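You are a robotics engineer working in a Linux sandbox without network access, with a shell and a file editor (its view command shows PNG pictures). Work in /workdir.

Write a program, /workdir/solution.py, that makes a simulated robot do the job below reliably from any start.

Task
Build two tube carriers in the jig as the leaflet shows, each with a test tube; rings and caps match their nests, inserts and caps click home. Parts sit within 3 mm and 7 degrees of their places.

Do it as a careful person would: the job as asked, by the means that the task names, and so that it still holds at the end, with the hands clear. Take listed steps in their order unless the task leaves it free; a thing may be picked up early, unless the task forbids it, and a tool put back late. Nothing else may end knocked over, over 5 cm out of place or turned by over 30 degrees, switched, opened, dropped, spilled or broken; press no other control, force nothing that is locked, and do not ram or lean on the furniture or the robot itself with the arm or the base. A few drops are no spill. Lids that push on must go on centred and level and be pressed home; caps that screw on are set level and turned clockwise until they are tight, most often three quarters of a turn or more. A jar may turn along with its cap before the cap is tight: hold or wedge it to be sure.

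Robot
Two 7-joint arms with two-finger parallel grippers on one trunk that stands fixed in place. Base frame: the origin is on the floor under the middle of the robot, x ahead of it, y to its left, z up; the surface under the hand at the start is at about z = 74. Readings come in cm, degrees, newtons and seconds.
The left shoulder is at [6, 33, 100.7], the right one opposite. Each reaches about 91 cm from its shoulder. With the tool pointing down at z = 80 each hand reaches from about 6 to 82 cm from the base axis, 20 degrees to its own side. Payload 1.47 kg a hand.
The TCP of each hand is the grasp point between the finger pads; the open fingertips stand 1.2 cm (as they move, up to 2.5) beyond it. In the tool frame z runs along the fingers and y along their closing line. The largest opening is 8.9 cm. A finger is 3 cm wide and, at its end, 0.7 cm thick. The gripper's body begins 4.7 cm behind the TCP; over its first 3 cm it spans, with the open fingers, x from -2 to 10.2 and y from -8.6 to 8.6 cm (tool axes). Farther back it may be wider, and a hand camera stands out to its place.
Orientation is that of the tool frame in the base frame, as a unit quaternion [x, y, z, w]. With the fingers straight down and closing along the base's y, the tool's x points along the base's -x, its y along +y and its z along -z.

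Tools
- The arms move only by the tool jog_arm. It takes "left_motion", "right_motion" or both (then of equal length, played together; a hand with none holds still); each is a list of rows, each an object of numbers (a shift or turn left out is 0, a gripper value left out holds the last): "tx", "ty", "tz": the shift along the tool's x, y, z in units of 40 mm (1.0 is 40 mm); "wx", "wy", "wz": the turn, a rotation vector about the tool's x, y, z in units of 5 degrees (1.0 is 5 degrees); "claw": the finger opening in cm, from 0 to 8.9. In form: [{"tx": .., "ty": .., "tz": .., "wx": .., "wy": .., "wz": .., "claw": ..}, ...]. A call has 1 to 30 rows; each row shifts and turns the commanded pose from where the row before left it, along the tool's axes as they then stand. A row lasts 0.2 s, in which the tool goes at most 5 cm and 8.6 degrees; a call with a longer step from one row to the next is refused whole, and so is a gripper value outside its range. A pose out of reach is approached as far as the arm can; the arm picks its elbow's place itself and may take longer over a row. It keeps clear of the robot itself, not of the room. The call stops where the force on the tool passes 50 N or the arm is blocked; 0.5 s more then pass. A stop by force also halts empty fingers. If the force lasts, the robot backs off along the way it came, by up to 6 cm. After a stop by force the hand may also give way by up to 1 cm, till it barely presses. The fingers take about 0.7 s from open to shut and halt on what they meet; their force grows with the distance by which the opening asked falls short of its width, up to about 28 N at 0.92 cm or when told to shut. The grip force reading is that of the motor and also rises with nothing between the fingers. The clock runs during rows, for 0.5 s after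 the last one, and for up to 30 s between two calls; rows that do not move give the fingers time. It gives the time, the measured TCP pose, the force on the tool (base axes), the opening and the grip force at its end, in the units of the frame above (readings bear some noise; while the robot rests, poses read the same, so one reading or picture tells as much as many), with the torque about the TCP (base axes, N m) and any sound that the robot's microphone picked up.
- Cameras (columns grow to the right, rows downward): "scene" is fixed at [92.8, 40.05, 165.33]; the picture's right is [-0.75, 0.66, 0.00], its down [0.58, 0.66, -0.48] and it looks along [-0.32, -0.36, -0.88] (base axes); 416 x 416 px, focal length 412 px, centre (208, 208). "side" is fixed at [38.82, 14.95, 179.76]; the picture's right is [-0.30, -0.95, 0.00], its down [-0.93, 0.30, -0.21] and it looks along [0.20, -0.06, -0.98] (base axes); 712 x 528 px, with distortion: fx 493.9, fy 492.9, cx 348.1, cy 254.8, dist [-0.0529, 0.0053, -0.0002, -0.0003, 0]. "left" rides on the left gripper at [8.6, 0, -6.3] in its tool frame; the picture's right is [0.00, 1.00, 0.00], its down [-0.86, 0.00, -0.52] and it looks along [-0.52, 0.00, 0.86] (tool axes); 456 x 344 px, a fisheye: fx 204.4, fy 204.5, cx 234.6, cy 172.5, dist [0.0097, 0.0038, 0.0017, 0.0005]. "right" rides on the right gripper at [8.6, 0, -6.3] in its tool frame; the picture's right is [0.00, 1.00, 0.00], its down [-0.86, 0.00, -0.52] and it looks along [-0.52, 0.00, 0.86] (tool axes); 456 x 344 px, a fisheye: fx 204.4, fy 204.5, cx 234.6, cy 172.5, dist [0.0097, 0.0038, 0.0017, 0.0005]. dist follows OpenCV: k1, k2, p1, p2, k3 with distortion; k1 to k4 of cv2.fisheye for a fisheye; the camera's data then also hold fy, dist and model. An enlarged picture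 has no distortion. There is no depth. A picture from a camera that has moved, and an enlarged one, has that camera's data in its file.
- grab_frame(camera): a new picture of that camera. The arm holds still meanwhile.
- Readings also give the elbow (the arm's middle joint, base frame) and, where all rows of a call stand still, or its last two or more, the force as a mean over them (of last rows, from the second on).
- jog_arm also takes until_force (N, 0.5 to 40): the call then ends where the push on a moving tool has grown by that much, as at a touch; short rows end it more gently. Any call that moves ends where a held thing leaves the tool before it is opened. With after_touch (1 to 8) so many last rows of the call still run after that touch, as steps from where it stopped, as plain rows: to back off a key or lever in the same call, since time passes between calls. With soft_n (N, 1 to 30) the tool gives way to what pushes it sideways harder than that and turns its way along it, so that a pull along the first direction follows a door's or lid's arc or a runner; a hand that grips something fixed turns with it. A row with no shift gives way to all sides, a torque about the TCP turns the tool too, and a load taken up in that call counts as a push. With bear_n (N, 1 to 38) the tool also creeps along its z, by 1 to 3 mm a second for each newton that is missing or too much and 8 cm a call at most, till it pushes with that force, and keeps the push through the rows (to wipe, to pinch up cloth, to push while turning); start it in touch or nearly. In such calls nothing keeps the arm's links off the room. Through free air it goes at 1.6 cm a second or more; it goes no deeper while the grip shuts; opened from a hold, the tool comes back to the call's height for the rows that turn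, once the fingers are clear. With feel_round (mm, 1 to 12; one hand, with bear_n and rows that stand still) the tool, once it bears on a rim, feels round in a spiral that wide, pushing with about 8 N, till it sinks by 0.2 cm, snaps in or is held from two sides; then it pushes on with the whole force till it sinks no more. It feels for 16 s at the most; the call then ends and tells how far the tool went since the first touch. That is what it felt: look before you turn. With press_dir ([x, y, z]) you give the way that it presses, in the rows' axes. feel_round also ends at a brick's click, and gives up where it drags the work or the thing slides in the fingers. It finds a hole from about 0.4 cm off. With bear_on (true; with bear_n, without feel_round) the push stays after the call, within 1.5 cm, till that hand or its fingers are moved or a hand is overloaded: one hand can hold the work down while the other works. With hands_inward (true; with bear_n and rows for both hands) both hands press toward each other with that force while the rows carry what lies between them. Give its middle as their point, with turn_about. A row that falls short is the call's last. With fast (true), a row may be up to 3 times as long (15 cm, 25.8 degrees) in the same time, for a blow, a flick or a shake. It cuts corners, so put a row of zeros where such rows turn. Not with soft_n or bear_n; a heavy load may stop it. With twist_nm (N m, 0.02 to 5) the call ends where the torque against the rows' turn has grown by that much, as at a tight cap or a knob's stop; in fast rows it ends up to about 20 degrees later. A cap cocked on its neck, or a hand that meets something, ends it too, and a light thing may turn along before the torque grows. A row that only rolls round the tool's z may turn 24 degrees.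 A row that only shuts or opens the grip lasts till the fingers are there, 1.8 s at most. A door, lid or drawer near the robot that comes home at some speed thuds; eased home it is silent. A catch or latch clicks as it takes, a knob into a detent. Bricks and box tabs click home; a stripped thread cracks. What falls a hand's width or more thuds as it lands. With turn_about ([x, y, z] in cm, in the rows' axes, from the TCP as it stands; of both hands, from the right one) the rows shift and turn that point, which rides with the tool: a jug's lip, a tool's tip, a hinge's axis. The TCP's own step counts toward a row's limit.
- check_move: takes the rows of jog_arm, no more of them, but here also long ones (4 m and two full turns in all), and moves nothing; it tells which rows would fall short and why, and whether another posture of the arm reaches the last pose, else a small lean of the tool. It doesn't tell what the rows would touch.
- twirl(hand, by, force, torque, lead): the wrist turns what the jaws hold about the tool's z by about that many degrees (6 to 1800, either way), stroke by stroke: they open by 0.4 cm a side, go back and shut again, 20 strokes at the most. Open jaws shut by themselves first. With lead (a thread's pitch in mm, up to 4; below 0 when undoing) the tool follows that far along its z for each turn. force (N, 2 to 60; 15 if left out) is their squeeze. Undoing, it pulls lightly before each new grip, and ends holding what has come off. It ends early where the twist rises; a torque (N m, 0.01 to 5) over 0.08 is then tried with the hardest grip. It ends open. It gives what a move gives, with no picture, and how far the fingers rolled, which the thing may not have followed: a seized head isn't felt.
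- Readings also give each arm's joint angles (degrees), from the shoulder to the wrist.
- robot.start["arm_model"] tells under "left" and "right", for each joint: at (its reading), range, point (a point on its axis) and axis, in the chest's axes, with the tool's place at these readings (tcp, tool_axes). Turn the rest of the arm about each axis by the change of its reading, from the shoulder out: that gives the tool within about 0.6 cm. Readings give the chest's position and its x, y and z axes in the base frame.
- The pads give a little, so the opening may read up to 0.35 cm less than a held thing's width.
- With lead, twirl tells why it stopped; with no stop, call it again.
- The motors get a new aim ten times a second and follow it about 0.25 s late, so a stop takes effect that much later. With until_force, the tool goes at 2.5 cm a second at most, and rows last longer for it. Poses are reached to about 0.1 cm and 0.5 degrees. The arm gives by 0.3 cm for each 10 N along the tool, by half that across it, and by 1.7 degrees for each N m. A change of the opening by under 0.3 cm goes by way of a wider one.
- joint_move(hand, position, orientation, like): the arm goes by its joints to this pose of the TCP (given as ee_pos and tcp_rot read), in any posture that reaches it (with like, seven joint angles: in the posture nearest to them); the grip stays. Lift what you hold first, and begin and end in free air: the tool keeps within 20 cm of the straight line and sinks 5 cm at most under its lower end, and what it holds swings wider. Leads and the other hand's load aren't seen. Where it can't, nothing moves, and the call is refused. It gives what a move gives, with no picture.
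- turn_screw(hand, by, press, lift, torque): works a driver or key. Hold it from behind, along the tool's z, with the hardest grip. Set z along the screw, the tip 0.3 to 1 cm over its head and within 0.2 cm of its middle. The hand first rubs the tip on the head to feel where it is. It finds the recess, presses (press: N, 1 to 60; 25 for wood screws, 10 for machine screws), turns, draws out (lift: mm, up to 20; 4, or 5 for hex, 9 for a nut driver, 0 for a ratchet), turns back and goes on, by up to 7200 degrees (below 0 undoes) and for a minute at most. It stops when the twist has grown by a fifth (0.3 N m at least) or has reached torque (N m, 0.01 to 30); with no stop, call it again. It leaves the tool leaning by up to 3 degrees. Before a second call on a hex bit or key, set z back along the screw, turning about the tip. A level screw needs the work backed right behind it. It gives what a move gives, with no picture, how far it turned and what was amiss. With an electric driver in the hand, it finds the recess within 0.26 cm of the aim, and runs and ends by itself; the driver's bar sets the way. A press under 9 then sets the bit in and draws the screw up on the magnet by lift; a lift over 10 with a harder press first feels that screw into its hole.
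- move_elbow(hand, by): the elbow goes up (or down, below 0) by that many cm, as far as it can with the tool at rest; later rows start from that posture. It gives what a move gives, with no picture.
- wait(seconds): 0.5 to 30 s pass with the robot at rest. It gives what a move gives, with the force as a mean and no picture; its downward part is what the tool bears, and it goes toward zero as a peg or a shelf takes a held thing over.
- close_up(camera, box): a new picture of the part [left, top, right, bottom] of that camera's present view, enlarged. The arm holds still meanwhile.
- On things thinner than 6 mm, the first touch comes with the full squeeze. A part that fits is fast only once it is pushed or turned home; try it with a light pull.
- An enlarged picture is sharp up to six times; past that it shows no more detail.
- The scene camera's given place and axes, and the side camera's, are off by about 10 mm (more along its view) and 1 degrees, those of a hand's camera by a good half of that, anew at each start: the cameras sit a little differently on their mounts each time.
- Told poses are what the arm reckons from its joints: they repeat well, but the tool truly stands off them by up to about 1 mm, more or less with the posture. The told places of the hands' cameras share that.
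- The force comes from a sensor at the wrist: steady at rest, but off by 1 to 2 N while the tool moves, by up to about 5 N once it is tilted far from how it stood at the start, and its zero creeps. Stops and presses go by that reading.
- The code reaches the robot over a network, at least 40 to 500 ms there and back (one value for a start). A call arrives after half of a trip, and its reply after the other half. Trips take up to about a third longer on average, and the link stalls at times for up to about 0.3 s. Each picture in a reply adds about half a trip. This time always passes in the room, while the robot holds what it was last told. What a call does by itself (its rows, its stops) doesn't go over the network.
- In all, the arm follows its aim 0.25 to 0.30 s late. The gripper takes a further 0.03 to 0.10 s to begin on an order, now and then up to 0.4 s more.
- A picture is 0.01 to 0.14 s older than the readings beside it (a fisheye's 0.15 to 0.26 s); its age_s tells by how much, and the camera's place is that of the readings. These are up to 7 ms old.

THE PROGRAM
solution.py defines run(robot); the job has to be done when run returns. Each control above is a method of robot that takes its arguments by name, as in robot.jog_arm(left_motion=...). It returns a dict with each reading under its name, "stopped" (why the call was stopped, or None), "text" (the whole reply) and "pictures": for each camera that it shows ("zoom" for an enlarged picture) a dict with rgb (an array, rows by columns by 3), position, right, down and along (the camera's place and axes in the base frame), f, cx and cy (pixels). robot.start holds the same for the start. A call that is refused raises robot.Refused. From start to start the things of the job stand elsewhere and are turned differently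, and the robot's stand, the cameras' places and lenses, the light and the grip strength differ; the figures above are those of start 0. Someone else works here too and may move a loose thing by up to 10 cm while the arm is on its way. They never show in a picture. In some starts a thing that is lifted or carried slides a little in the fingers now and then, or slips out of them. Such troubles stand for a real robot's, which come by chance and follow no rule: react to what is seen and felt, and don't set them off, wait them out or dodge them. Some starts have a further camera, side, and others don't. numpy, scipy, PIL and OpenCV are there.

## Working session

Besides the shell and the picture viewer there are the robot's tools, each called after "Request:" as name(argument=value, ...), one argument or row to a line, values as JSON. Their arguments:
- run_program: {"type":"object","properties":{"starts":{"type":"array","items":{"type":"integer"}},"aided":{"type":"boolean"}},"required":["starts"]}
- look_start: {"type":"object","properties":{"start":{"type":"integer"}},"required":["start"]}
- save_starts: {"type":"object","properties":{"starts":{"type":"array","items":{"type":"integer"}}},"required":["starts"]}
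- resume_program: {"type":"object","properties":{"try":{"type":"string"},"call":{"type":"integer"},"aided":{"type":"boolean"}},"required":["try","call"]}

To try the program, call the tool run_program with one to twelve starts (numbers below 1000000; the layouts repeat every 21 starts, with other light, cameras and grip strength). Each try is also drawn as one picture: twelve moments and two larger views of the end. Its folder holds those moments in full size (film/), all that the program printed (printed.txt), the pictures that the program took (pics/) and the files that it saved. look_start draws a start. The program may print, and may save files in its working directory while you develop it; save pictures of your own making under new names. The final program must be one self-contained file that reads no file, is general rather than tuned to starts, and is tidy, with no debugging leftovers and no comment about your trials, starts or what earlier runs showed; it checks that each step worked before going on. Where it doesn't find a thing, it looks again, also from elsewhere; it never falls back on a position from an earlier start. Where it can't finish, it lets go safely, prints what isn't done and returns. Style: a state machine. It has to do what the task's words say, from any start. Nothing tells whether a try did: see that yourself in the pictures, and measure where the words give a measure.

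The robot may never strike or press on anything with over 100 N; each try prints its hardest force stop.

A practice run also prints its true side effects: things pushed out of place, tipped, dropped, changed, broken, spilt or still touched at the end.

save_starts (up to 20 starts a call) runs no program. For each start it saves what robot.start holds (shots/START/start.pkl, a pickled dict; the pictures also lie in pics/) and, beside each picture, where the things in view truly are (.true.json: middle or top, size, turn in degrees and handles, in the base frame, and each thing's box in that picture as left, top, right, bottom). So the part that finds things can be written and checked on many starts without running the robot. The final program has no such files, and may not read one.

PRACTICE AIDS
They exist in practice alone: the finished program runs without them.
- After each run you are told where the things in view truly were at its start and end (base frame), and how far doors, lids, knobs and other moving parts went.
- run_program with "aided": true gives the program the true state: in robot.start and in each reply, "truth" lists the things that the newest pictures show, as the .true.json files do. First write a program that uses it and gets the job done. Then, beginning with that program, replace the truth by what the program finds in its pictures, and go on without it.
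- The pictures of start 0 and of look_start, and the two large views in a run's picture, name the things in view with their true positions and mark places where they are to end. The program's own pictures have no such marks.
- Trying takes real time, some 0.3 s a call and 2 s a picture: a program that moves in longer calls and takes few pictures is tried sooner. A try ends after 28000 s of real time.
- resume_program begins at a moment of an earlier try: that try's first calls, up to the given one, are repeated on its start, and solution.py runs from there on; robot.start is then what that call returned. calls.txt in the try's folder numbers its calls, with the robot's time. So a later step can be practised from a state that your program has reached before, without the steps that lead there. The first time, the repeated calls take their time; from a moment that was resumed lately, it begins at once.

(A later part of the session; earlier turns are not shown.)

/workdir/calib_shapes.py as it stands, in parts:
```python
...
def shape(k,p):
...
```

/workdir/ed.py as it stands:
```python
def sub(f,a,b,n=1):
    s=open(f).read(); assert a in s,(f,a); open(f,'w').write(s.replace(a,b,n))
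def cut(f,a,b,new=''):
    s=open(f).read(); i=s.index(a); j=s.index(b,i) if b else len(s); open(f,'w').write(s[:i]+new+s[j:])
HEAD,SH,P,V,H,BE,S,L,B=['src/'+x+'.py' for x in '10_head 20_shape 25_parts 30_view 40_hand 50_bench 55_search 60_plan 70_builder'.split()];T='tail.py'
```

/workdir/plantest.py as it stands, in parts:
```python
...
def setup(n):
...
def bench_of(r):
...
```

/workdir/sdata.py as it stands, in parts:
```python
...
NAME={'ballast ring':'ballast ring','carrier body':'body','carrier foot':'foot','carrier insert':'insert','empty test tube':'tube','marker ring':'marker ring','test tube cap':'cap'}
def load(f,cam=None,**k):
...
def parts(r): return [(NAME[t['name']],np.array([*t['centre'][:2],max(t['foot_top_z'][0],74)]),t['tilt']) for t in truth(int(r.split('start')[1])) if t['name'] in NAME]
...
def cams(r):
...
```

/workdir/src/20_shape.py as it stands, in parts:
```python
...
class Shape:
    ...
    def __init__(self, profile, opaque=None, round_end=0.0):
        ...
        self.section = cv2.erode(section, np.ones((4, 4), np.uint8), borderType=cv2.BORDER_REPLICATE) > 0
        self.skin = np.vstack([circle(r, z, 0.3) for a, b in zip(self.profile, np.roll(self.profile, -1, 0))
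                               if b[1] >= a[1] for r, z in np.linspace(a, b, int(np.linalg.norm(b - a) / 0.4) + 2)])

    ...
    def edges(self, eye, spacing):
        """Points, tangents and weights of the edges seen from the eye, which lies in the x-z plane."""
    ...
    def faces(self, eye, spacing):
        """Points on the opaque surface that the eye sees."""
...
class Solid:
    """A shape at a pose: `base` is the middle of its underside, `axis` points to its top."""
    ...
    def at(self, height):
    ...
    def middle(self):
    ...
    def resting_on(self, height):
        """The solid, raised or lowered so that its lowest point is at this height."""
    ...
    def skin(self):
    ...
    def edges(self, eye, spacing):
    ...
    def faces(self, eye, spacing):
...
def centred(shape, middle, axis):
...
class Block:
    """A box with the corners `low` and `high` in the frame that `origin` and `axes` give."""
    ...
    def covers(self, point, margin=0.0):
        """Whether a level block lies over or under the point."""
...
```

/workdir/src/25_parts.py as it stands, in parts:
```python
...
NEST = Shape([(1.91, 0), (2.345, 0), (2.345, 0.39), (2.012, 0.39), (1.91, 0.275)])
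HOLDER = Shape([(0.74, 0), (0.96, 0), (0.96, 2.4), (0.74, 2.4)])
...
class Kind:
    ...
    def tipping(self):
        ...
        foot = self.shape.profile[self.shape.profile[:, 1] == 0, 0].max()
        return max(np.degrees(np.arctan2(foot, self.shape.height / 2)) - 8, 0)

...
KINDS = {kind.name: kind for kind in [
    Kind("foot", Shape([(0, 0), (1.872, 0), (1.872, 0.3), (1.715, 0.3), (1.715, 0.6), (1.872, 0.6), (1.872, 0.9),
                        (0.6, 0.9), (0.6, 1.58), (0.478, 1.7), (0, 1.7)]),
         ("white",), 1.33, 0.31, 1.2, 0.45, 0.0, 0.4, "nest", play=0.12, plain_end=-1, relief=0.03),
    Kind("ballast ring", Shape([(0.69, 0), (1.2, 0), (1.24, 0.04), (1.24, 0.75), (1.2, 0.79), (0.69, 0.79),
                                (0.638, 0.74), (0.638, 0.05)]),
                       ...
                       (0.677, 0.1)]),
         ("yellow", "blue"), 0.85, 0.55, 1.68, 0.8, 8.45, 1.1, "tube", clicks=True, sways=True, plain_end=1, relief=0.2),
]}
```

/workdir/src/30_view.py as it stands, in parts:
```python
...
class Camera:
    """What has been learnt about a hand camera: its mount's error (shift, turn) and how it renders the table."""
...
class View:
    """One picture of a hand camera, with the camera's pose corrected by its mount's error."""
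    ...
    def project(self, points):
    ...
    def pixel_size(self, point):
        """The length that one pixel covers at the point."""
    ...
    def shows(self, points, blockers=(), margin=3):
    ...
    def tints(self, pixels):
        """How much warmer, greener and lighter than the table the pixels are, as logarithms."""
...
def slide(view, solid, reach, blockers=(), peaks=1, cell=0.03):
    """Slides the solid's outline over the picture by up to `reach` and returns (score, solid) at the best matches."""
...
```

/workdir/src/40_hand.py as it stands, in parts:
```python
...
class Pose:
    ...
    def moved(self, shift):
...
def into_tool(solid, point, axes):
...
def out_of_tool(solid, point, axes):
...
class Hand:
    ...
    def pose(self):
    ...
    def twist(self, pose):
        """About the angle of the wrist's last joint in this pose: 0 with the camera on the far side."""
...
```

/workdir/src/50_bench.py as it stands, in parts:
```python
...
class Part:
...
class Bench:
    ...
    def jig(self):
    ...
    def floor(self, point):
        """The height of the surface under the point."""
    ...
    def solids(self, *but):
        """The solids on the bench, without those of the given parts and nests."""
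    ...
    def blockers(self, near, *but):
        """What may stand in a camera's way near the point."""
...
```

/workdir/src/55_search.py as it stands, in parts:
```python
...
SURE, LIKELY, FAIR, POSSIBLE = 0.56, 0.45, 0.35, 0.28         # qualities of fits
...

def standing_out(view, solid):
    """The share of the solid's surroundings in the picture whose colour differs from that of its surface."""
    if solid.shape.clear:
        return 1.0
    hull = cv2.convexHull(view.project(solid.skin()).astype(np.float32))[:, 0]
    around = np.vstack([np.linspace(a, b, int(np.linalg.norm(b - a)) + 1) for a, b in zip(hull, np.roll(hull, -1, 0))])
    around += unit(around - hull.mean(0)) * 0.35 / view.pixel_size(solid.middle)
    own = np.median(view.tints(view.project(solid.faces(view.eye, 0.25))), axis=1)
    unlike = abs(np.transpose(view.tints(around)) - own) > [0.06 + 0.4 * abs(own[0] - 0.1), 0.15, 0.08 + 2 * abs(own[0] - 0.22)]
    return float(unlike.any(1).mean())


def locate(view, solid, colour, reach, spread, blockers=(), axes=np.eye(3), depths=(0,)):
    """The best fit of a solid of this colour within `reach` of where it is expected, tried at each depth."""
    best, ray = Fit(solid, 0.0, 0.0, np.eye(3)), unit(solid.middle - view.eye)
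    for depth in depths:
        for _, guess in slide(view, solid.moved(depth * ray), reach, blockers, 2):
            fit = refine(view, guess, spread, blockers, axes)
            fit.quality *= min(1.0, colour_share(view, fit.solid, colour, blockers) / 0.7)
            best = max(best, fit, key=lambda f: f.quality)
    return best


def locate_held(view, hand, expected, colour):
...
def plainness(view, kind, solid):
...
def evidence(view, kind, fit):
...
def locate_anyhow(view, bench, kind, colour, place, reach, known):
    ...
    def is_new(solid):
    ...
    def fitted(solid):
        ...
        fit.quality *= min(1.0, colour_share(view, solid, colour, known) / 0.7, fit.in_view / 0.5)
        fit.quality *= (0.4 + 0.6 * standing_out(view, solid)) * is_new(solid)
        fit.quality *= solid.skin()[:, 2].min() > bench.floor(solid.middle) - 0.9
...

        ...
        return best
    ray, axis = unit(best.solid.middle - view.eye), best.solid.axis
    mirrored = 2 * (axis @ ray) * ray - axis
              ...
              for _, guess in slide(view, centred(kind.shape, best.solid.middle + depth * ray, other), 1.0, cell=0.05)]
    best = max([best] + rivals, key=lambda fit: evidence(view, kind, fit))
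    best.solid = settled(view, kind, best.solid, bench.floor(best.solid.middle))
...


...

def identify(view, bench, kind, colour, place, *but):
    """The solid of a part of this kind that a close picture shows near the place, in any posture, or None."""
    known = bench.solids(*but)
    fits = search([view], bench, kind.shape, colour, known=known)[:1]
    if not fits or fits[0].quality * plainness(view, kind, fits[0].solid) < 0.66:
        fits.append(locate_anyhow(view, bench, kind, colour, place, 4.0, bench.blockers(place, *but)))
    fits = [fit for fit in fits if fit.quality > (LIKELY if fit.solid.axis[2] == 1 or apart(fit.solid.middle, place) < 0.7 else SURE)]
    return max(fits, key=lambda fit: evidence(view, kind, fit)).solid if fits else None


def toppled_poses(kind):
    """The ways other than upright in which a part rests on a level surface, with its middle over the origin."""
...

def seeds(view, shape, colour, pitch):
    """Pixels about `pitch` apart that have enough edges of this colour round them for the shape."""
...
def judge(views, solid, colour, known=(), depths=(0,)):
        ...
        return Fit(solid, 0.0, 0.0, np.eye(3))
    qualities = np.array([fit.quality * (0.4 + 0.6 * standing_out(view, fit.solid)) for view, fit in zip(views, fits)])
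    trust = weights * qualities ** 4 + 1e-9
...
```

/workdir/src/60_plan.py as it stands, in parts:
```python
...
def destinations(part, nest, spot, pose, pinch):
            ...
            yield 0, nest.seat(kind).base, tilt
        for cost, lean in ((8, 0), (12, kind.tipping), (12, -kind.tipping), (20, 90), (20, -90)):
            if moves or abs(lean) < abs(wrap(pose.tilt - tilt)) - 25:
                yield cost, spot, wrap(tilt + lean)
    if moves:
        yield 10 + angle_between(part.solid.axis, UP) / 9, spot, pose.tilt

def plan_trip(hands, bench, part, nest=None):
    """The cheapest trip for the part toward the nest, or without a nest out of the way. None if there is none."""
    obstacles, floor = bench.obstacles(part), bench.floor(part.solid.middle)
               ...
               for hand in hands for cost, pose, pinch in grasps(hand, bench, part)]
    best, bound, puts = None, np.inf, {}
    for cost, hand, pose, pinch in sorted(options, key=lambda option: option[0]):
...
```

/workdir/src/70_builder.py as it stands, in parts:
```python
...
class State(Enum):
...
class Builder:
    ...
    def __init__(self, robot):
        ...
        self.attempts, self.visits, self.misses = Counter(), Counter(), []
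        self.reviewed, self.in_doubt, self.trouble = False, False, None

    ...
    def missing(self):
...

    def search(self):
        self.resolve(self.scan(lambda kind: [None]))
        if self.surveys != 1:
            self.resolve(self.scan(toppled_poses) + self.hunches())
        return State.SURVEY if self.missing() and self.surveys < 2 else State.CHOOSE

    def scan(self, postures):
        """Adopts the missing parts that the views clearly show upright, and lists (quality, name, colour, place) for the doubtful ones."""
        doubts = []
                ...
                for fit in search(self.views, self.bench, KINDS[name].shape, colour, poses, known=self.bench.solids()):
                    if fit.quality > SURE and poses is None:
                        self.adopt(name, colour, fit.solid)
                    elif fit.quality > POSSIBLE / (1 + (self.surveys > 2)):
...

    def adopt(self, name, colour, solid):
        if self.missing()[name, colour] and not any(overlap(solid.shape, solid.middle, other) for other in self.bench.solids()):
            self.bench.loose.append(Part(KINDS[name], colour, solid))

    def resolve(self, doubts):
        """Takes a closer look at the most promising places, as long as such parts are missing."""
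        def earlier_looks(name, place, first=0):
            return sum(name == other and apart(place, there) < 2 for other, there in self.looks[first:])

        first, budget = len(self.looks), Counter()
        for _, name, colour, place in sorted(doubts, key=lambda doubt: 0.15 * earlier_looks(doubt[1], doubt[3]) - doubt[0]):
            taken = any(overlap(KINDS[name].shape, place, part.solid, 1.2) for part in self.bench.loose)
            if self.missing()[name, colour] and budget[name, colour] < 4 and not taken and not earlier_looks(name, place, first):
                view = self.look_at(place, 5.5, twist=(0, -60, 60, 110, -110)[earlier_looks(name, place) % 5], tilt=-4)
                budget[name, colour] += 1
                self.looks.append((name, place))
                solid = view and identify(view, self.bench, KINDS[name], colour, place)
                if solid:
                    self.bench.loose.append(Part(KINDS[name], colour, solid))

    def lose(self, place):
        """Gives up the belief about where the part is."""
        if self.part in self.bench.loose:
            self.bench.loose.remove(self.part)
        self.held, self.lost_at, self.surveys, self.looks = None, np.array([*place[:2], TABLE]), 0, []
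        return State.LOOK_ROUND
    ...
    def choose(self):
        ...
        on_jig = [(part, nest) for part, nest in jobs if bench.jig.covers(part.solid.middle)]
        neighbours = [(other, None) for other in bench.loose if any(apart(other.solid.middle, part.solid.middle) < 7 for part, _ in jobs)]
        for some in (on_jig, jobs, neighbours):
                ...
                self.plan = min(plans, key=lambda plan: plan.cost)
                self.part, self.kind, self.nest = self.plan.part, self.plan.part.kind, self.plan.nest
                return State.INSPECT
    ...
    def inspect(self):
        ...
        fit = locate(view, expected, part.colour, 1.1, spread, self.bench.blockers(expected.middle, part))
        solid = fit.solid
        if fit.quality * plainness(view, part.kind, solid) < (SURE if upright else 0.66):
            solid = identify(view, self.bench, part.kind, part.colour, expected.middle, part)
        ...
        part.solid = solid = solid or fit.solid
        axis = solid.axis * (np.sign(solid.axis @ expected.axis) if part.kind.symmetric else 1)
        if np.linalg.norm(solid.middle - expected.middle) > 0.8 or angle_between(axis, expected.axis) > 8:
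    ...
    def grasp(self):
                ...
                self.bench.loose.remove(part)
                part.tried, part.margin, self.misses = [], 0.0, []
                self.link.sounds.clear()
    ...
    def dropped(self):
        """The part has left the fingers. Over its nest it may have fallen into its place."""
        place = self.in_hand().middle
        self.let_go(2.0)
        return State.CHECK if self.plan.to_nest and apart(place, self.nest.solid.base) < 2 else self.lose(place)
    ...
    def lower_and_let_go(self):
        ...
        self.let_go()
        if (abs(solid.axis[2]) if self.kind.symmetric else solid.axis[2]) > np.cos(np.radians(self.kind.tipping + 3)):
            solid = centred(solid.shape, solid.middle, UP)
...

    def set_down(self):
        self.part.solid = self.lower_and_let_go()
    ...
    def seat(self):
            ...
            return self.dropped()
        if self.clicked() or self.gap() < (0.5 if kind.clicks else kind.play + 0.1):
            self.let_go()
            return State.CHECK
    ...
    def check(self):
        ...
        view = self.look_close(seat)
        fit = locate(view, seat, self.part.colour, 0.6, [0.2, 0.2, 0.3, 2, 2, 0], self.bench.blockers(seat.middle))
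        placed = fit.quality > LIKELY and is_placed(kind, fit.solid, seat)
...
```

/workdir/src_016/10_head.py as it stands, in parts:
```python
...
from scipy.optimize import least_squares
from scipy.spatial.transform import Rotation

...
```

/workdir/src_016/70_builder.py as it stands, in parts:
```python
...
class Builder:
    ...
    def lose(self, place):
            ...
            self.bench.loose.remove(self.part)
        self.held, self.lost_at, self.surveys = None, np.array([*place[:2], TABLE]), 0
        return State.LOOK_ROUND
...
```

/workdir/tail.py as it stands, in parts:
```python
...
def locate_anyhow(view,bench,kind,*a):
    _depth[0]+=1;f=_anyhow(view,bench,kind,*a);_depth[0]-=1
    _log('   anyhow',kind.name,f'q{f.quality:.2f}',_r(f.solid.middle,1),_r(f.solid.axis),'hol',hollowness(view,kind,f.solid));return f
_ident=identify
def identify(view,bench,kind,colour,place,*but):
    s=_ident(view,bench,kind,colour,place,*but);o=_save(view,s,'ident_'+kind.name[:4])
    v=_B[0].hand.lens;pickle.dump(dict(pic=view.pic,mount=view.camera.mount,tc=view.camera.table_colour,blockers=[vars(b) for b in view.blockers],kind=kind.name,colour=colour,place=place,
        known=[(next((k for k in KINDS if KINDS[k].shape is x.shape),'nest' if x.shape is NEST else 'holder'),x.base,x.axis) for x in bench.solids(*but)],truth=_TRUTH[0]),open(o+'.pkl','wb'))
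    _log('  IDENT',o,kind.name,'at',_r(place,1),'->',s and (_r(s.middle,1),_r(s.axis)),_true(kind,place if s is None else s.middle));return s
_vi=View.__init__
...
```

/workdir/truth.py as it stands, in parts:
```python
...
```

View /workdir/v/a.png

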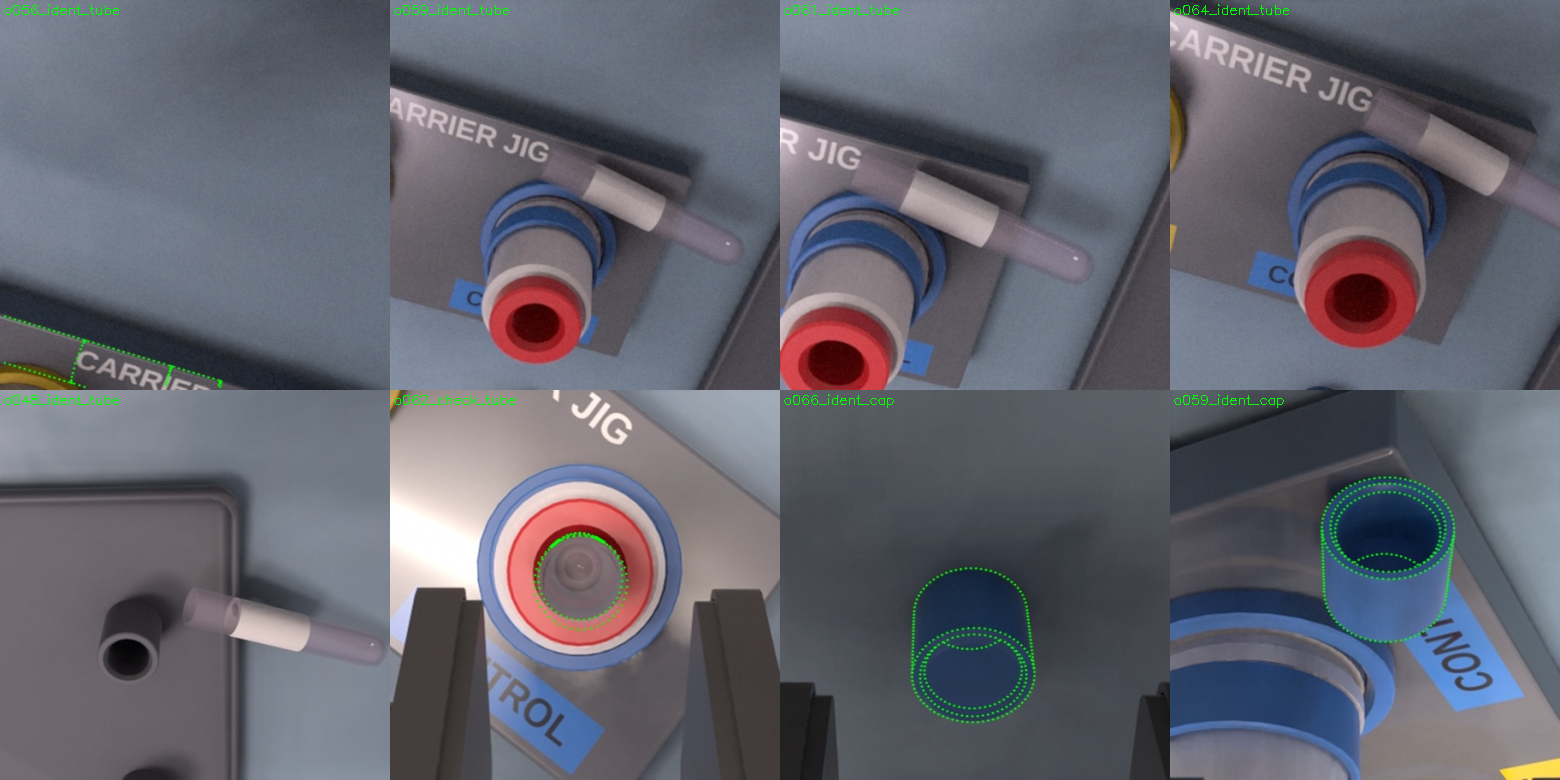

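```bash
cd /workdir; python3 - <<'E'
from ed import *
sub(P,"relief=0.03","relief=0.07");sub(P,"relief=0.2","relief=0.4")
cut(S,'def standing_out','def locate(','''def standing_out(view, solid):
    """The share of the solid's surroundings in the picture whose colour differs from that of its surface."""
    surface = view.project(solid.faces(view.eye, 0.15 if solid.shape.clear else 0.25))
    hull = cv2.convexHull((surface if solid.shape.clear else view.project(solid.skin())).astype(np.float32))[:, 0]
    around = np.vstack([np.linspace(a, b, int(np.linalg.norm(b - a)) + 1) for a, b in zip(hull, np.roll(hull, -1, 0))])
    around += unit(around - hull.mean(0)) * 0.35 / view.pixel_size(solid.middle)
    own = np.median(view.tints(surface), axis=1)
    unlike = abs(np.transpose(view.tints(around)) - own) > [0.06 + 0.4 * abs(own[0] - 0.1), 0.15, 0.08 + 2 * abs(own[0] - 0.22)]
    return float(unlike.any(1).mean())


def smoothness(view, solid, blockers=()):
    """The share of the solid's surface that shows no edges but its own. Print has a low one."""
    points, pixel = solid.faces(view.eye, 0.13), view.pixel_size(solid.middle)
    pixels, own = view.project(points[view.shows(points, blockers)]), view.project(solid.edges(view.eye, 0.08)[0])
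    pixels = pixels[cdist(pixels, own).min(1) > max(0.15 / pixel, 3)]
    if len(pixels) < 10:
        return 1.0
    steps = [np.subtract(*(view.tints(pixels + side * way * 0.06 / pixel)[2] for side in (1, -1))) for way in np.eye(2)]
    return float((np.hypot(*steps) < 0.2).mean())


''')
sub(HEAD,"from scipy.spatial.transform","from scipy.spatial.distance import cdist\nfrom scipy.spatial.transform")
E
cat > idtest.py <<'E'
from plantest import *
TN={v:k for k,v in NAME.items()}
BN={}
def case(f):
    d=pickle.load(open(f,'rb'));r=os.path.dirname(f)
    if r not in BN: BN[r]=bench_of(r)
    b=BN[r];b.loose=[];b.holders=[Solid({'nest':NEST,'holder':HOLDER}.get(n) or KINDS[n].shape,p,a) for n,p,a in d['known'] if n!='nest']
    v=View(d['pic'],Camera(d['mount'],d['tc']),[Block(**x) for x in d['blockers']]);k=KINDS[d['kind']]
    T=[t for t in d['truth'] if t['name']==TN[k.name] and v.shows(np.array([t['centre']],float),margin=20)[0] and not any(s.shape is k.shape and apart(s.middle,np.array(t['centre']))<1 for s in b.holders)]
    return v,b,k,d['colour'],d['place'],T
def verdict(k,s,T):
    for t in T:
        tl=angle_between(s.axis,UP);e=min(abs(tl-t['tilt']),abs(180-tl-t['tilt']) if k.symmetric else 999)
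        if np.linalg.norm(s.middle-t['centre'])<0.8 and e<14: return 'TRUE '
        if np.linalg.norm(s.middle-t['centre'])<3: return 'near '
    return 'false' if T else 'none '
if __name__=='__main__':
    F=sorted(glob.glob('runs/018_*/o*.pkl'));F=[f for f in F if not('start10' in f and int(f[-7:-4])>80) and not(('start57' in f or 'start16' in f) and int(f[-7:-4])>24)]
    out=[]
    for f in F[int(sys.argv[1])::2]:
        v,b,k,c,p,T=case(f);t=time.time();bl=b.blockers(p);g=locate_anyhow(v,b,k,c,p,4.0,bl)
        if g.quality>0: print(f[14:-4],k.name[:6],verdict(k,g.solid,T),f'q{g.quality:.2f} v{g.in_view:.1f} out{standing_out(v,g.solid):.2f} sm{smoothness(v,g.solid,bl):.2f} edge{abs(g.solid.axis@unit(v.eye-g.solid.middle)):.2f} {time.time()-t:.0f}s',flush=True)
E
export OMP_NUM_THREADS=1 OPENBLAS_NUM_THREADS=1; (python3 idtest.py 0 > o0.txt 2>&1 & python3 idtest.py 1 > o1.txt 2>&1; wait); sort -k2,3 o0.txt o1.txt
```

```text
10/o017 ballas TRUE  q0.68 v1.0 out0.96 sm1.00 edge0.54 9s
16/o010 ballas none  q0.59 v1.0 out0.92 sm0.18 edge0.02 7s
16/o012 ballas none  q0.50 v1.0 out0.78 sm0.32 edge0.02 6s
16/o014 ballas none  q0.62 v0.7 out0.92 sm0.67 edge0.03 7s
16/o016 ballas none  q0.50 v1.0 out0.87 sm0.75 edge0.02 5s
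16/o018 ballas none  q0.48 v1.0 out0.87 sm0.70 edge0.02 5s
16/o020 ballas none  q0.48 v0.8 out0.92 sm0.27 edge0.03 5s
16/o022 ballas none  q0.65 v1.0 out0.94 sm0.35 edge0.02 5s
16/o023 ballas none  q0.70 v0.5 out0.84 sm0.10 edge0.03 4s
57/o012 ballas none  q0.61 v1.0 out0.92 sm0.19 edge0.02 6s
57/o018 ballas none  q0.66 v1.0 out0.94 sm0.42 edge0.02 6s
57/o020 ballas none  q0.64 v1.0 out0.94 sm0.44 edge0.03 5s
57/o022 ballas none  q0.73 v1.0 out0.95 sm0.46 edge0.03 7s
57/o024 ballas none  q0.76 v1.0 out0.94 sm0.46 edge0.03 6s
10/o028 body TRUE  q0.70 v1.0 out1.00 sm0.82 edge0.95 18s
14/o015 body TRUE  q0.68 v1.0 out0.97 sm0.93 edge0.87 17s
14/o030 body TRUE  q0.87 v1.0 out1.00 sm0.99 edge0.88 16s
48/o017 body TRUE  q0.63 v1.0 out1.00 sm0.94 edge0.84 15s
15/o044 cap TRUE  q0.92 v1.0 out1.00 sm1.00 edge0.56 7s
15/o047 cap TRUE  q0.83 v1.0 out1.00 sm0.94 edge0.28 7s
15/o057 cap TRUE  q0.55 v0.7 out0.92 sm0.93 edge0.38 6s
15/o059 cap TRUE  q0.75 v1.0 out0.79 sm0.85 edge0.79 9s
15/o063 cap TRUE  q0.89 v1.0 out1.00 sm1.00 edge0.54 4s
15/o066 cap TRUE  q0.89 v1.0 out1.00 sm1.00 edge0.77 5s
15/o068 cap TRUE  q0.88 v1.0 out1.00 sm1.00 edge0.81 4s
15/o070 cap TRUE  q0.87 v1.0 out1.00 sm1.00 edge0.81 5s
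15/o072 cap TRUE  q0.89 v1.0 out1.00 sm1.00 edge0.81 4s
15/o074 cap TRUE  q0.88 v1.0 out1.00 sm1.00 edge0.81 4s
57/o001 cap TRUE  q0.78 v1.0 out1.00 sm1.00 edge0.04 4s
10/o004 foot TRUE  q0.75 v1.0 out1.00 sm1.00 edge0.87 10s
10/o008 foot TRUE  q0.74 v1.0 out1.00 sm0.98 edge0.93 12s
15/o001 foot TRUE  q0.79 v1.0 out1.00 sm1.00 edge0.88 10s
48/o001 foot TRUE  q0.75 v1.0 out1.00 sm1.00 edge0.84 10s
57/o007 foot TRUE  q0.75 v1.0 out1.00 sm1.00 edge0.82 9s
10/o046 insert TRUE  q0.64 v1.0 out1.00 sm0.95 edge0.08 8s
10/o049 insert TRUE  q0.78 v1.0 out1.00 sm0.98 edge0.13 9s
15/o028 insert TRUE  q0.88 v1.0 out1.00 sm1.00 edge0.55 13s
48/o036 insert TRUE  q0.75 v0.8 out0.88 sm0.88 edge0.01 12s
48/o041 insert TRUE  q0.90 v1.0 out1.00 sm1.00 edge0.91 10s
16/o001 marker TRUE  q0.54 v1.0 out1.00 sm1.00 edge0.89 22s
48/o025 marker TRUE  q0.80 v1.0 out1.00 sm1.00 edge0.60 19s
48/o027 marker TRUE  q0.75 v1.0 out1.00 sm1.00 edge0.86 20s
48/o030 marker TRUE  q0.69 v1.0 out0.94 sm1.00 edge0.55 21s
57/o002 marker TRUE  q0.60 v1.0 out1.00 sm1.00 edge0.89 22s
10/o059 tube TRUE  q0.46 v1.0 out1.00 sm0.96 edge0.27 15s
10/o076 tube TRUE  q0.61 v1.0 out0.95 sm0.99 edge0.86 6s
14/o001 tube TRUE  q0.49 v1.0 out0.47 sm0.99 edge0.87 7s
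48/o051 tube TRUE  q0.72 v1.0 out1.00 sm0.91 edge0.32 7s
48/o056 tube TRUE  q0.77 v1.0 out0.96 sm1.00 edge0.81 7s
48/o065 tube TRUE  q0.64 v0.8 out0.92 sm0.99 edge0.90 10s
57/o003 tube TRUE  q0.71 v1.0 out1.00 sm1.00 edge0.90 7s
10/o061 tube false q0.31 v0.6 out0.76 sm0.69 edge0.57 13s
10/o072 tube false q0.28 v1.0 out0.60 sm0.40 edge0.77 7s
10/o064 tube near  q0.47 v1.0 out0.89 sm0.94 edge0.31 11s
48/o048 tube near  q0.55 v1.0 out1.00 sm0.81 edge0.27 9s
48/o063 tube near  q0.80 v0.5 out1.00 sm1.00 edge0.76 11s
10/o055 tube none  q0.35 v1.0 out0.66 sm0.81 edge1.00 8s
10/o056 tube none  q0.54 v0.6 out0.85 sm0.44 edge0.10 8s
10/o057 tube none  q0.39 v0.7 out0.91 sm0.97 edge0.61 7s
10/o060 tube none  q0.39 v0.7 out0.96 sm0.69 edge0.83 12s
10/o062 tube none  q0.37 v1.0 out0.93 sm0.66 edge0.94 11s
10/o063 tube none  q0.18 v0.8 out0.62 sm1.00 edge0.13 8s
10/o065 tube none  q0.28 v0.9 out0.35 sm1.00 edge0.65 8s
10/o066 tube none  q0.23 v0.5 out0.92 sm0.62 edge0.08 5s
10/o067 tube none  q0.39 v0.8 out0.65 sm0.93 edge0.09 6s
10/o068 tube none  q0.26 v0.9 out0.67 sm0.90 edge0.90 4s
10/o069 tube none  q0.31 v0.9 out0.96 sm0.77 edge0.16 8s
10/o070 tube none  q0.24 v1.0 out0.36 sm0.88 edge0.80 6s
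10/o071 tube none  q0.24 v1.0 out0.34 sm1.00 edge0.80 5s
10/o073 tube none  q0.44 v1.0 out0.94 sm0.38 edge0.02 5s
10/o074 tube none  q0.44 v1.0 out0.90 sm0.36 edge0.80 5s
10/o075 tube none  q0.50 v1.0 out0.95 sm0.59 edge0.11 6s
10/o080 tube none  q0.54 v0.8 out0.90 sm0.21 edge0.02 6s
48/o049 tube none  q0.28 v1.0 out0.57 sm0.84 edge0.02 6s
```

```bash
cd /workdir; cat > sv.py <<'E'
from sdata import *
import sys
RS=sorted(glob.glob('runs/015_*')+glob.glob('runs/016_*'))
for r in RS[int(sys.argv[1])::2]:
    V,b=cams(r);P=parts(r);o=[]
    for name,c in (('tube','white'),('ballast ring','steel')):
        k=KINDS[name];known=b.solids()+[Solid(KINDS[n].shape,p) for n,p,t in P if n!=name]
        F=search(V,b,k.shape,c,known=known);seen=[]
        for f in F:
            if any(apart(f.solid.base,s)<1.5 for s in seen): continue
            seen.append(f.solid.base)
            if len(seen)>3: break
            ok=any(n==name and apart(p,f.solid.base)<1 for n,p,t in P);vs=[v for v in V if v.shows(f.solid.middle[None],margin=25)[0]] or [V[0]]
            o.append(f"{name[0]}{'T' if ok else 'f'} {f.quality:.2f} o{np.mean([standing_out(v,f.solid) for v in vs]):.2f} s{np.mean([smoothness(v,f.solid) for v in vs]):.2f}")
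    print(r[-7:],' | '.join(o),flush=True)
E
export OMP_NUM_THREADS=1 OPENBLAS_NUM_THREADS=1; (python3 sv.py 0 > o0.txt 2>&1 & python3 sv.py 1 > o1.txt 2>&1; wait); cat o0.txt o1.txt
```

```text
_start0 tT 0.59 o0.98 s1.00 | tT 0.34 o0.47 s1.00 | tf 0.32 o0.73 s1.00 | bT 0.75 o1.00 s1.00 | bT 0.73 o1.00 s1.00 | bf 0.40 o0.97 s1.00
start13 tT 0.65 o0.85 s1.00 | tT 0.44 o1.00 s1.00 | tf 0.35 o0.37 s0.94 | bT 0.78 o1.00 s1.00 | bT 0.77 o1.00 s1.00 | bf 0.35 o0.70 s1.00
_start2 tT 0.58 o0.77 s1.00 | tT 0.49 o0.61 s1.00 | tf 0.25 o0.70 s0.99 | bT 0.86 o1.00 s1.00 | bT 0.79 o1.00 s1.00 | bf 0.37 o0.47 s0.71
_start5 tT 0.62 o0.80 s1.00 | tf 0.37 o0.41 s0.75 | tT 0.36 o0.37 s1.00 | bT 0.77 o1.00 s1.00 | bT 0.75 o1.00 s1.00 | bf 0.29 o0.57 s1.00
start10 tT 0.69 o1.00 s1.00 | tT 0.64 o0.94 s1.00 | tf 0.33 o0.84 s0.72 | bT 0.71 o1.00 s1.00 | bT 0.70 o1.00 s1.00 | bf 0.32 o0.80 s1.00
start14 tT 0.61 o0.84 s1.00 | tT 0.60 o0.99 s1.00 | tf 0.35 o0.72 s0.67 | bT 0.86 o1.00 s1.00 | bT 0.78 o1.00 s1.00 | bf 0.28 o0.57 s1.00
start17 tT 0.62 o0.93 s1.00 | tT 0.59 o0.68 s1.00 | tf 0.30 o0.50 s0.98 | bT 0.85 o1.00 s1.00 | bT 0.78 o1.00 s1.00 | bf 0.37 o0.66 s1.00
start19 tT 0.77 o0.98 s1.00 | tT 0.62 o0.80 s1.00 | tf 0.39 o0.46 s0.79 | bT 0.80 o1.00 s1.00 | bT 0.77 o1.00 s1.00 | bf 0.43 o0.83 s1.00
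start48 tT 0.74 o0.95 s1.00 | tT 0.55 o0.78 s1.00 | tf 0.42 o0.92 s0.64 | bT 0.86 o1.00 s1.00 | bT 0.78 o1.00 s1.00 | bf 0.41 o0.52 s1.00
start57 tT 0.47 o0.06 s1.00 | tf 0.29 o0.63 s0.73 | tT 0.25 o0.29 s0.96 | bT 0.81 o1.00 s1.00 | bT 0.75 o1.00 s1.00 | bf 0.35 o0.73 s0.64
_start1 tT 0.72 o0.95 s1.00 | tT 0.60 o0.94 s1.00 | tf 0.43 o0.83 s0.63 | bT 0.76 o1.00 s1.00 | bT 0.74 o1.00 s1.00 | bf 0.31 o0.55 s1.00
start15 tT 0.51 o0.14 s1.00 | tf 0.40 o0.99 s0.54 | tT 0.37 o0.61 s0.82 | bT 0.82 o1.00 s1.00 | bT 0.74 o1.00 s1.00 | bf 0.38 o0.82 s1.00
_start4 tT 0.71 o0.88 s1.00 | tT 0.68 o0.84 s0.98 | tf 0.40 o0.66 s0.71 | bT 0.82 o1.00 s1.00 | bT 0.78 o1.00 s1.00 | bf 0.35 o0.46 s0.59
_start6 tT 0.72 o0.97 s1.00 | tT 0.54 o0.69 s1.00 | tf 0.33 o0.87 s0.51 | bT 0.83 o1.00 s1.00 | bT 0.77 o1.00 s1.00 | bf 0.47 o0.93 s1.00
start12 tT 0.56 o0.77 s1.00 | tT 0.47 o0.64 s1.00 | tf 0.35 o0.82 s0.95 | bT 0.79 o1.00 s1.00 | bT 0.78 o1.00 s1.00 | bf 0.34 o0.47 s0.50
start16 tT 0.66 o0.86 s1.00 | tT 0.48 o0.81 s1.00 | tf 0.30 o0.77 s1.00 | bT 0.84 o1.00 s1.00 | bT 0.75 o1.00 s1.00 | bf 0.38 o0.80 s1.00
start18 tT 0.66 o0.97 s1.00 | tT 0.58 o0.73 s1.00 | tf 0.32 o0.66 s0.69 | bT 0.82 o1.00 s1.00 | bT 0.82 o1.00 s1.00 | bf 0.27 o0.83 s0.95
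start32 tT 0.75 o1.00 s1.00 | tT 0.73 o1.00 s1.00 | tf 0.34 o0.48 s0.70 | bT 0.78 o1.00 s1.00 | bT 0.73 o0.93 s1.00 | bf 0.20 o0.73 s0.94
start50 tT 0.72 o1.00 s1.00 | tT 0.64 o0.88 s1.00 | tf 0.22 o0.69 s0.99 | bT 0.80 o1.00 s1.00 | bT 0.79 o1.00 s1.00 | bf 0.31 o0.45 s0.64
_start7 tT 0.57 o0.48 s0.98 | tT 0.39 o0.86 s1.00 | tf 0.36 o0.77 s1.00 | bT 0.80 o1.00 s1.00 | bT 0.75 o1.00 s1.00 | bf 0.26 o0.83 s1.00
```

```bash
cd /workdir; python3 - <<'E'
from ed import *
sub(S,'''    surface = view.project(solid.faces(view.eye, 0.15 if solid.shape.clear else 0.25))
''','''    if solid.shape.clear and abs(solid.axis[2]) > 0.7:
        return 1.0
    surface = view.project(solid.faces(view.eye, 0.15 if solid.shape.clear else 0.25))
''')
sub(S,'''def locate(view''','''def likeness(view, solid, blockers):
    """A factor on a fit's quality for how much the picture shows a thing of its own there."""
    return (0.4 + 0.6 * standing_out(view, solid)) * min(1.0, smoothness(view, solid, blockers) / 0.85) ** 1.5


def locate(view''')
sub(S,"fit.quality *= (0.4 + 0.6 * standing_out(view, solid)) * is_new(solid)","fit.quality *= likeness(view, solid, known) * is_new(solid)")
sub(S,"fit.quality * (0.4 + 0.6 * standing_out(view, fit.solid))","fit.quality * likeness(view, fit.solid, blockers)")
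cut(S,"    ray, axis = unit(best.solid.middle - view.eye), best.solid.axis","    best = max([best] + rivals",'''    core, axis = best.solid.at(kind.shape.core), best.solid.axis
    ray = unit(core - view.eye)
    mirrored = 2 * (axis @ ray) * ray - axis
    rivals = [fitted(guess) for other in (axis, -axis, mirrored, -mirrored, UP) for depth in (0, -0.8, 0.8)
              for _, guess in slide(view, Solid(kind.shape, core + depth * ray - kind.shape.core * other, other), 1.0, cell=0.05)]
''')
sub(SH,'''        self.skin =''','''        self.core = (np.nonzero(self.section)[0].mean() - 4) * self.CELL
        self.skin =''')
cut(S,'def identify','def toppled_poses','''def identify(view, bench, kind, colour, place, *but):
    """The best fit of a part of this kind, in any posture, near the place in a close picture."""
    fits = [fit for fit in search([view], bench, kind.shape, colour, known=bench.solids(*but))[:1] if fit.quality > FAIR]
    if not fits or fits[0].quality * plainness(view, kind, fits[0].solid) < 0.66:
        fits.append(locate_anyhow(view, bench, kind, colour, place, 4.0, bench.blockers(place, *but)))
    return max(fits, key=lambda fit: evidence(view, kind, fit))


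''')
sub(S,'''def seeds(''','''def come_to_rest(kind, solid, floor):
    """The pose into which the solid falls when it is let go on a level floor."""
    axis = -solid.axis if kind.symmetric and solid.axis[2] < 0 else solid.axis
    if angle_between(axis, UP) < kind.tipping + 3:
        return centred(solid.shape, solid.middle, UP).resting_on(floor)
    outward, _, upward = min((poses[0].axis for poses in toppled_poses(kind)), key=lambda other: abs(other[2] - axis[2]))
    return centred(solid.shape, solid.middle, outward * level(heading_of(axis)) + upward * UP).resting_on(floor)


def seeds(''')
cut(B,'''        if (abs(solid.axis[2]) if self.kind.symmetric''','    def set_down','''        return come_to_rest(self.kind, solid, floor)

''')
cut(B,'    def search(self):','    def scan(','''    def search(self):
        doubts = self.scan(lambda kind: [None])
        if self.surveys != 1:
            doubts += self.scan(toppled_poses) + self.hunches()
        self.resolve(doubts)
        return State.SURVEY if self.missing() and self.surveys < 2 else State.CHOOSE

''')
cut(B,'    def resolve(','    def lose(','''    def resolve(self, doubts):
        """Takes a closer look at the most promising places, as long as such parts are missing."""
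        def earlier_looks(name, place, first=0):
            return sum(name == other and apart(place, there) < 2 for other, there in self.looks[first:])

        first, budget, finds = len(self.looks), Counter(), []
        for _, name, colour, place in sorted(doubts, key=lambda doubt: 0.15 * earlier_looks(doubt[1], doubt[3]) - doubt[0]):
            taken = any(overlap(KINDS[name].shape, place, part.solid, 1.2) for part in self.bench.loose)
            if self.missing()[name, colour] and budget[name, colour] < 4 and not taken and not earlier_looks(name, place, first):
                view = self.look_at(place, 6.0, twist=(0, -60, 60, 110, -110)[earlier_looks(name, place) % 5], tilt=-4)
                budget[name, colour] += 1
                self.looks.append((name, place))
                fit = view and identify(view, self.bench, KINDS[name], colour, place)
                if fit and fit.quality > SURE:
                    self.adopt(name, colour, fit.solid)
                elif fit and fit.quality > LIKELY:
                    finds.append((fit, name, colour))
        for fit, name, colour in sorted(finds, key=lambda find: -find[0].quality):
            self.adopt(name, colour, fit.solid)

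''')
cut(B,'    def adopt(','    def resolve(','''    def adopt(self, name, colour, solid):
        if self.missing()[name, colour] and not any(overlap(solid.shape, solid.middle, part.solid, 1.0) for part in self.bench.loose):
            self.bench.loose.append(Part(KINDS[name], colour, solid))

''')
sub(B,'''                    if fit.quality > SURE and poses is None:
''','''                    if fit.quality > SURE and poses is None and not self.bench.jig.covers(fit.solid.middle):
''')
sub(B,"self.held, self.lost_at, self.surveys, self.looks = None, np.array([*place[:2], TABLE]), 0, []","self.held, self.lost_at, self.surveys = None, np.array([*place[:2], TABLE]), 0")
sub(B,"part.tried, part.margin, self.misses = [], 0.0, []","part.tried, part.margin, self.misses, self.looks = [], 0.0, [], []")
cut(B,"        solid = fit.solid\n        if fit.quality * plainness","        axis = solid.axis * (np.sign",'''        if fit.quality * plainness(view, part.kind, fit.solid) < (SURE if upright else 0.66):
            other = identify(view, self.bench, part.kind, part.colour, expected.middle, part)
            fit = max(fit, other, key=lambda one: evidence(view, part.kind, one))
        if fit.quality < (LIKELY if apart(fit.solid.middle, expected.middle) < 0.8 else SURE):
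            return self.lose(expected.middle)
        part.solid = solid = fit.solid
''')
cut(B,"        neighbours = [","                self.part, self.kind, self.nest =",'''        neighbours = [(other, None) for other in bench.loose if any(0 < apart(other.solid.middle, part.solid.middle) < 7 for part, _ in jobs)]
        for some in (on_jig, jobs, neighbours):
            self.plan = None
            for part, nest in some:
                self.plan = plan_trip(self.hands, bench, part, nest, self.plan)
            if self.plan:
''')
sub(L,'''def plan_trip(hands, bench, part, nest=None):
    """The cheapest trip for the part toward the nest, or without a nest out of the way. None if there is none."""''','''def plan_trip(hands, bench, part, nest=None, best=None):
    """The cheapest trip for the part toward the nest, or without a nest out of the way, unless `best` is cheaper."""''')
sub(L,"best, bound, puts = None, np.inf, {}","bound, puts = best.cost if best else np.inf, {}")
# check: tight in height when the part was felt to be home
sub(B,"fit = locate(view, seat, self.part.colour, 0.6, [0.2, 0.2, 0.3, 2, 2, 0], self.bench.blockers(seat.middle))","""spread = [0.2, 0.2, 0.05 if self.felt_home else 0.3, 2, 2, 0]
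        fit = locate(view, seat, self.part.colour, 0.6, spread, self.bench.blockers(seat.middle))""")
sub(B,'''        if self.clicked() or self.gap() < (0.5 if kind.clicks else kind.play + 0.1):
''','''        self.felt_home = self.clicked() or self.gap() < kind.play + 0.1
        if self.felt_home or kind.clicks and self.gap() < 0.5:
''')
sub(B,'''        place = self.in_hand().middle
        self.let_go(2.0)''','''        place, self.felt_home = self.in_hand().middle, False
        self.let_go(2.0)''')
sub(B,"self.reviewed, self.in_doubt, self.trouble = False, False, None","self.reviewed, self.in_doubt, self.felt_home, self.trouble = False, False, False, None")
sub(T,"s=_ident(view,bench,kind,colour,place,*but);","f=_ident(view,bench,kind,colour,place,*but);s=f.solid;")
sub(T,"'->',s and (_r(s.middle,1),_r(s.axis)),_true(kind,place if s is None else s.middle));return s","f'-> q{f.quality:.2f}',_r(s.middle,1),_r(s.axis),_true(kind,s.middle));return f")
cut(T,"    _log('   anyhow'","_ident=identify","    return f\n")
E
cat > pt2.py <<'E'
from plantest import *
H=setup(0);b=bench_of('runs/016_start14');b.loose=[]
def chain(H,b,part,nest):
    out=[]
    for _ in range(6):
        t=time.time();p=plan_trip(H,b,part,nest)
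        if not p: return out+['NONE %.0fs'%(time.time()-t)],False
        out.append(f'{p.hand.side[0]} c{p.cost:.0f} tw{p.hand.twist(p.grasp):.0f} t{p.grasp.tilt}>{p.put.tilt:.0f} w{p.pinch.width:.1f}+{p.opening-p.pinch.width:.1f} {time.time()-t:.0f}s')
        if p.to_nest: return out,True
        part.solid=come_to_rest(part.kind,out_of_tool(into_tool(part.solid,p.grasp.point,p.grasp.axes),p.put.point,p.put.axes),74)
    return out+['LOOP'],False
if __name__=='__main__':
  for k in KINDS.values():
    for g in toppled_poses(k):
        part=Part(k,'x',g[0].moved(np.array([44,6,74.])));b.loose=[part]
        print(k.name,np.round(g[0].axis,2),chain(H,b,part,b.nests[0]),flush=True)
    b.nests[0].parts[k.name]=Part(k,'x',b.nests[0].seat(k))
E
python3 pt2.py
```

```text
foot [ 0.5   0.   -0.87] (['l c24 tw40 t0>-60 w3.7+1.5 1s', 'l c12 tw-2 t0>-32 w3.7+1.5 0s', 'r c1 tw-0 t0>-0 w1.2+1.5 1s'], True)
foot [ 0.  0. -1.] (['l c26 tw0 t-60>30 w3.7+1.5 1s', 'l c12 tw0 t0>32 w3.7+1.5 0s', 'r c1 tw-0 t0>-0 w1.2+1.5 1s'], True)
foot [1. 0. 0.] (['l c12 tw36 t0>-32 w3.7+1.5 0s', 'r c1 tw-0 t0>-0 w1.2+1.5 1s'], True)
ballast ring [1. 0. 0.] (['l c14 tw35 t16>-10 w2.5+1.5 0s', 'r c1 tw0 t0>-0 w2.5+1.5 1s'], True)
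body [ 0.  0. -1.] (['NONE 1s'], False)
body [1. 0. 0.] (['l c3 tw34 t32>-58 w3.3+1.5 0s'], True)
marker ring [1. 0. 0.] (['r c22 tw44 t0>0 w1.1+1.5 0s', 'r c22 tw0 t0>0 w1.1+1.5 0s', 'r c22 tw0 t0>0 w1.1+1.5 0s', 'r c22 tw0 t0>0 w1.1+1.5 0s', 'r c22 tw0 t0>0 w1.1+1.5 0s', 'r c22 tw0 t0>0 w1.1+1.5 0s', 'LOOP'], False)
insert [ 0.  0. -1.] (['NONE 1s'], False)
insert [0.99 0.   0.16] (['l c10 tw34 t24>-57 w2.7+1.5 0s', 'r c0 tw0 t0>-0 w2.6+1.5 0s'], True)
tube [ 0.  0. -1.] (['NONE 1s'], False)
tube [1. 0. 0.] (['l c3 tw33 t32>-58 w1.3+1.5 0s'], True)
cap [ 0.  0. -1.] (['NONE 2s'], False)
cap [1. 0. 0.] (['l c3 tw35 t32>-58 w1.7+1.5 0s'], True)
```

```bash
cd /workdir; python3 - <<'E'
from ed import *
sub(P,"np.arctan2(foot, self.shape.height / 2)","np.arctan2(foot, self.shape.core)")
sub(L,'''        for cost, lean in ((8, 0), (12, kind.tipping), (12, -kind.tipping), (20, 90), (20, -90)):
            if moves or abs(lean) < abs(wrap(pose.tilt - tilt)) - 25:
                yield cost, spot, wrap(tilt + lean)
''','''        leans = ((8, 0), (10, kind.tipping / 2), (13, kind.tipping), (20, 90), (23, 115))
        for (cost, lean), way in itertools.product(leans, (1, -1)):
            if lean < abs(wrap(pose.tilt - tilt)) - 15 or moves and lean < 90:
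                yield cost, spot, wrap(tilt + way * lean)
''')
E
python3 pt2.py; python3 -c "
from dev import *
print([(k.name,round(k.shape.core,2),round(k.tipping)) for k in KINDS.values()])"
```

```text
foot [ 0.5   0.   -0.87] (['l c24 tw41 t-24>-59 w3.7+1.5 1s', 'l c11 tw-2 t0>-59 w3.7+1.5 0s', 'r c1 tw-0 t0>-0 w1.2+1.5 2s'], True)
foot [ 0.  0. -1.] (['l c24 tw0 t8>-57 w3.7+1.5 1s', 'l c11 tw0 t0>-59 w3.7+1.5 0s', 'r c1 tw0 t0>-0 w1.2+1.5 1s'], True)
foot [1. 0. 0.] (['l c11 tw35 t0>-59 w3.7+1.5 0s', 'r c1 tw-0 t0>-0 w1.2+1.5 1s'], True)
ballast ring [1. 0. 0.] (['l c13 tw35 t0>-58 w2.5+1.5 1s', 'r c1 tw0 t0>-0 w2.5+1.5 1s'], True)
body [ 0.  0. -1.] (['l c24 tw0 t8>-57 w3.3+1.5 1s', 'l c3 tw0 t32>-58 w3.3+1.5 0s'], True)
body [1. 0. 0.] (['l c3 tw34 t32>-58 w3.3+1.5 0s'], True)
marker ring [1. 0. 0.] (['l c11 tw35 t0>-57 w3.8+1.5 0s', 'r c1 tw0 t0>-0 w3.8+1.5 1s'], True)
insert [ 0.  0. -1.] (['l c24 tw0 t8>-57 w1.8+1.5 1s', 'l c24 tw0 t8>-57 w1.8+1.5 1s', 'l c24 tw0 t8>-57 w1.8+1.5 1s', 'l c24 tw0 t8>-57 w1.8+1.5 1s', 'l c24 tw0 t8>-57 w1.8+1.5 1s', 'l c24 tw0 t8>-57 w1.8+1.5 1s', 'LOOP'], False)
insert [0.99 0.   0.16] (['l c10 tw34 t24>-57 w2.7+1.5 0s', 'r c0 tw0 t0>-0 w2.6+1.5 0s'], True)
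tube [ 0.  0. -1.] (['l c24 tw0 t8>-57 w1.3+1.5 1s', 'l c3 tw0 t32>-58 w1.3+1.5 0s'], True)
tube [1. 0. 0.] (['l c3 tw33 t32>-58 w1.3+1.5 0s'], True)
cap [ 0.  0. -1.] (['l c28 tw0 t-52>13 w1.7+1.5 1s', 'r c4 tw98 t32>-58 w1.7+1.5 0s'], True)
cap [1. 0. 0.] (['l c3 tw35 t32>-58 w1.7+1.5 0s'], True)
[('foot', np.float64(0.65), 63), ('ballast ring', np.float64(0.4), 64), ('body', np.float64(1.96), 32), ('marker ring', np.float64(0.56), 65), ('insert', np.float64(1.79), 16), ('tube', np.float64(4.66), 0), ('cap', np.float64(0.95), 34)]
```

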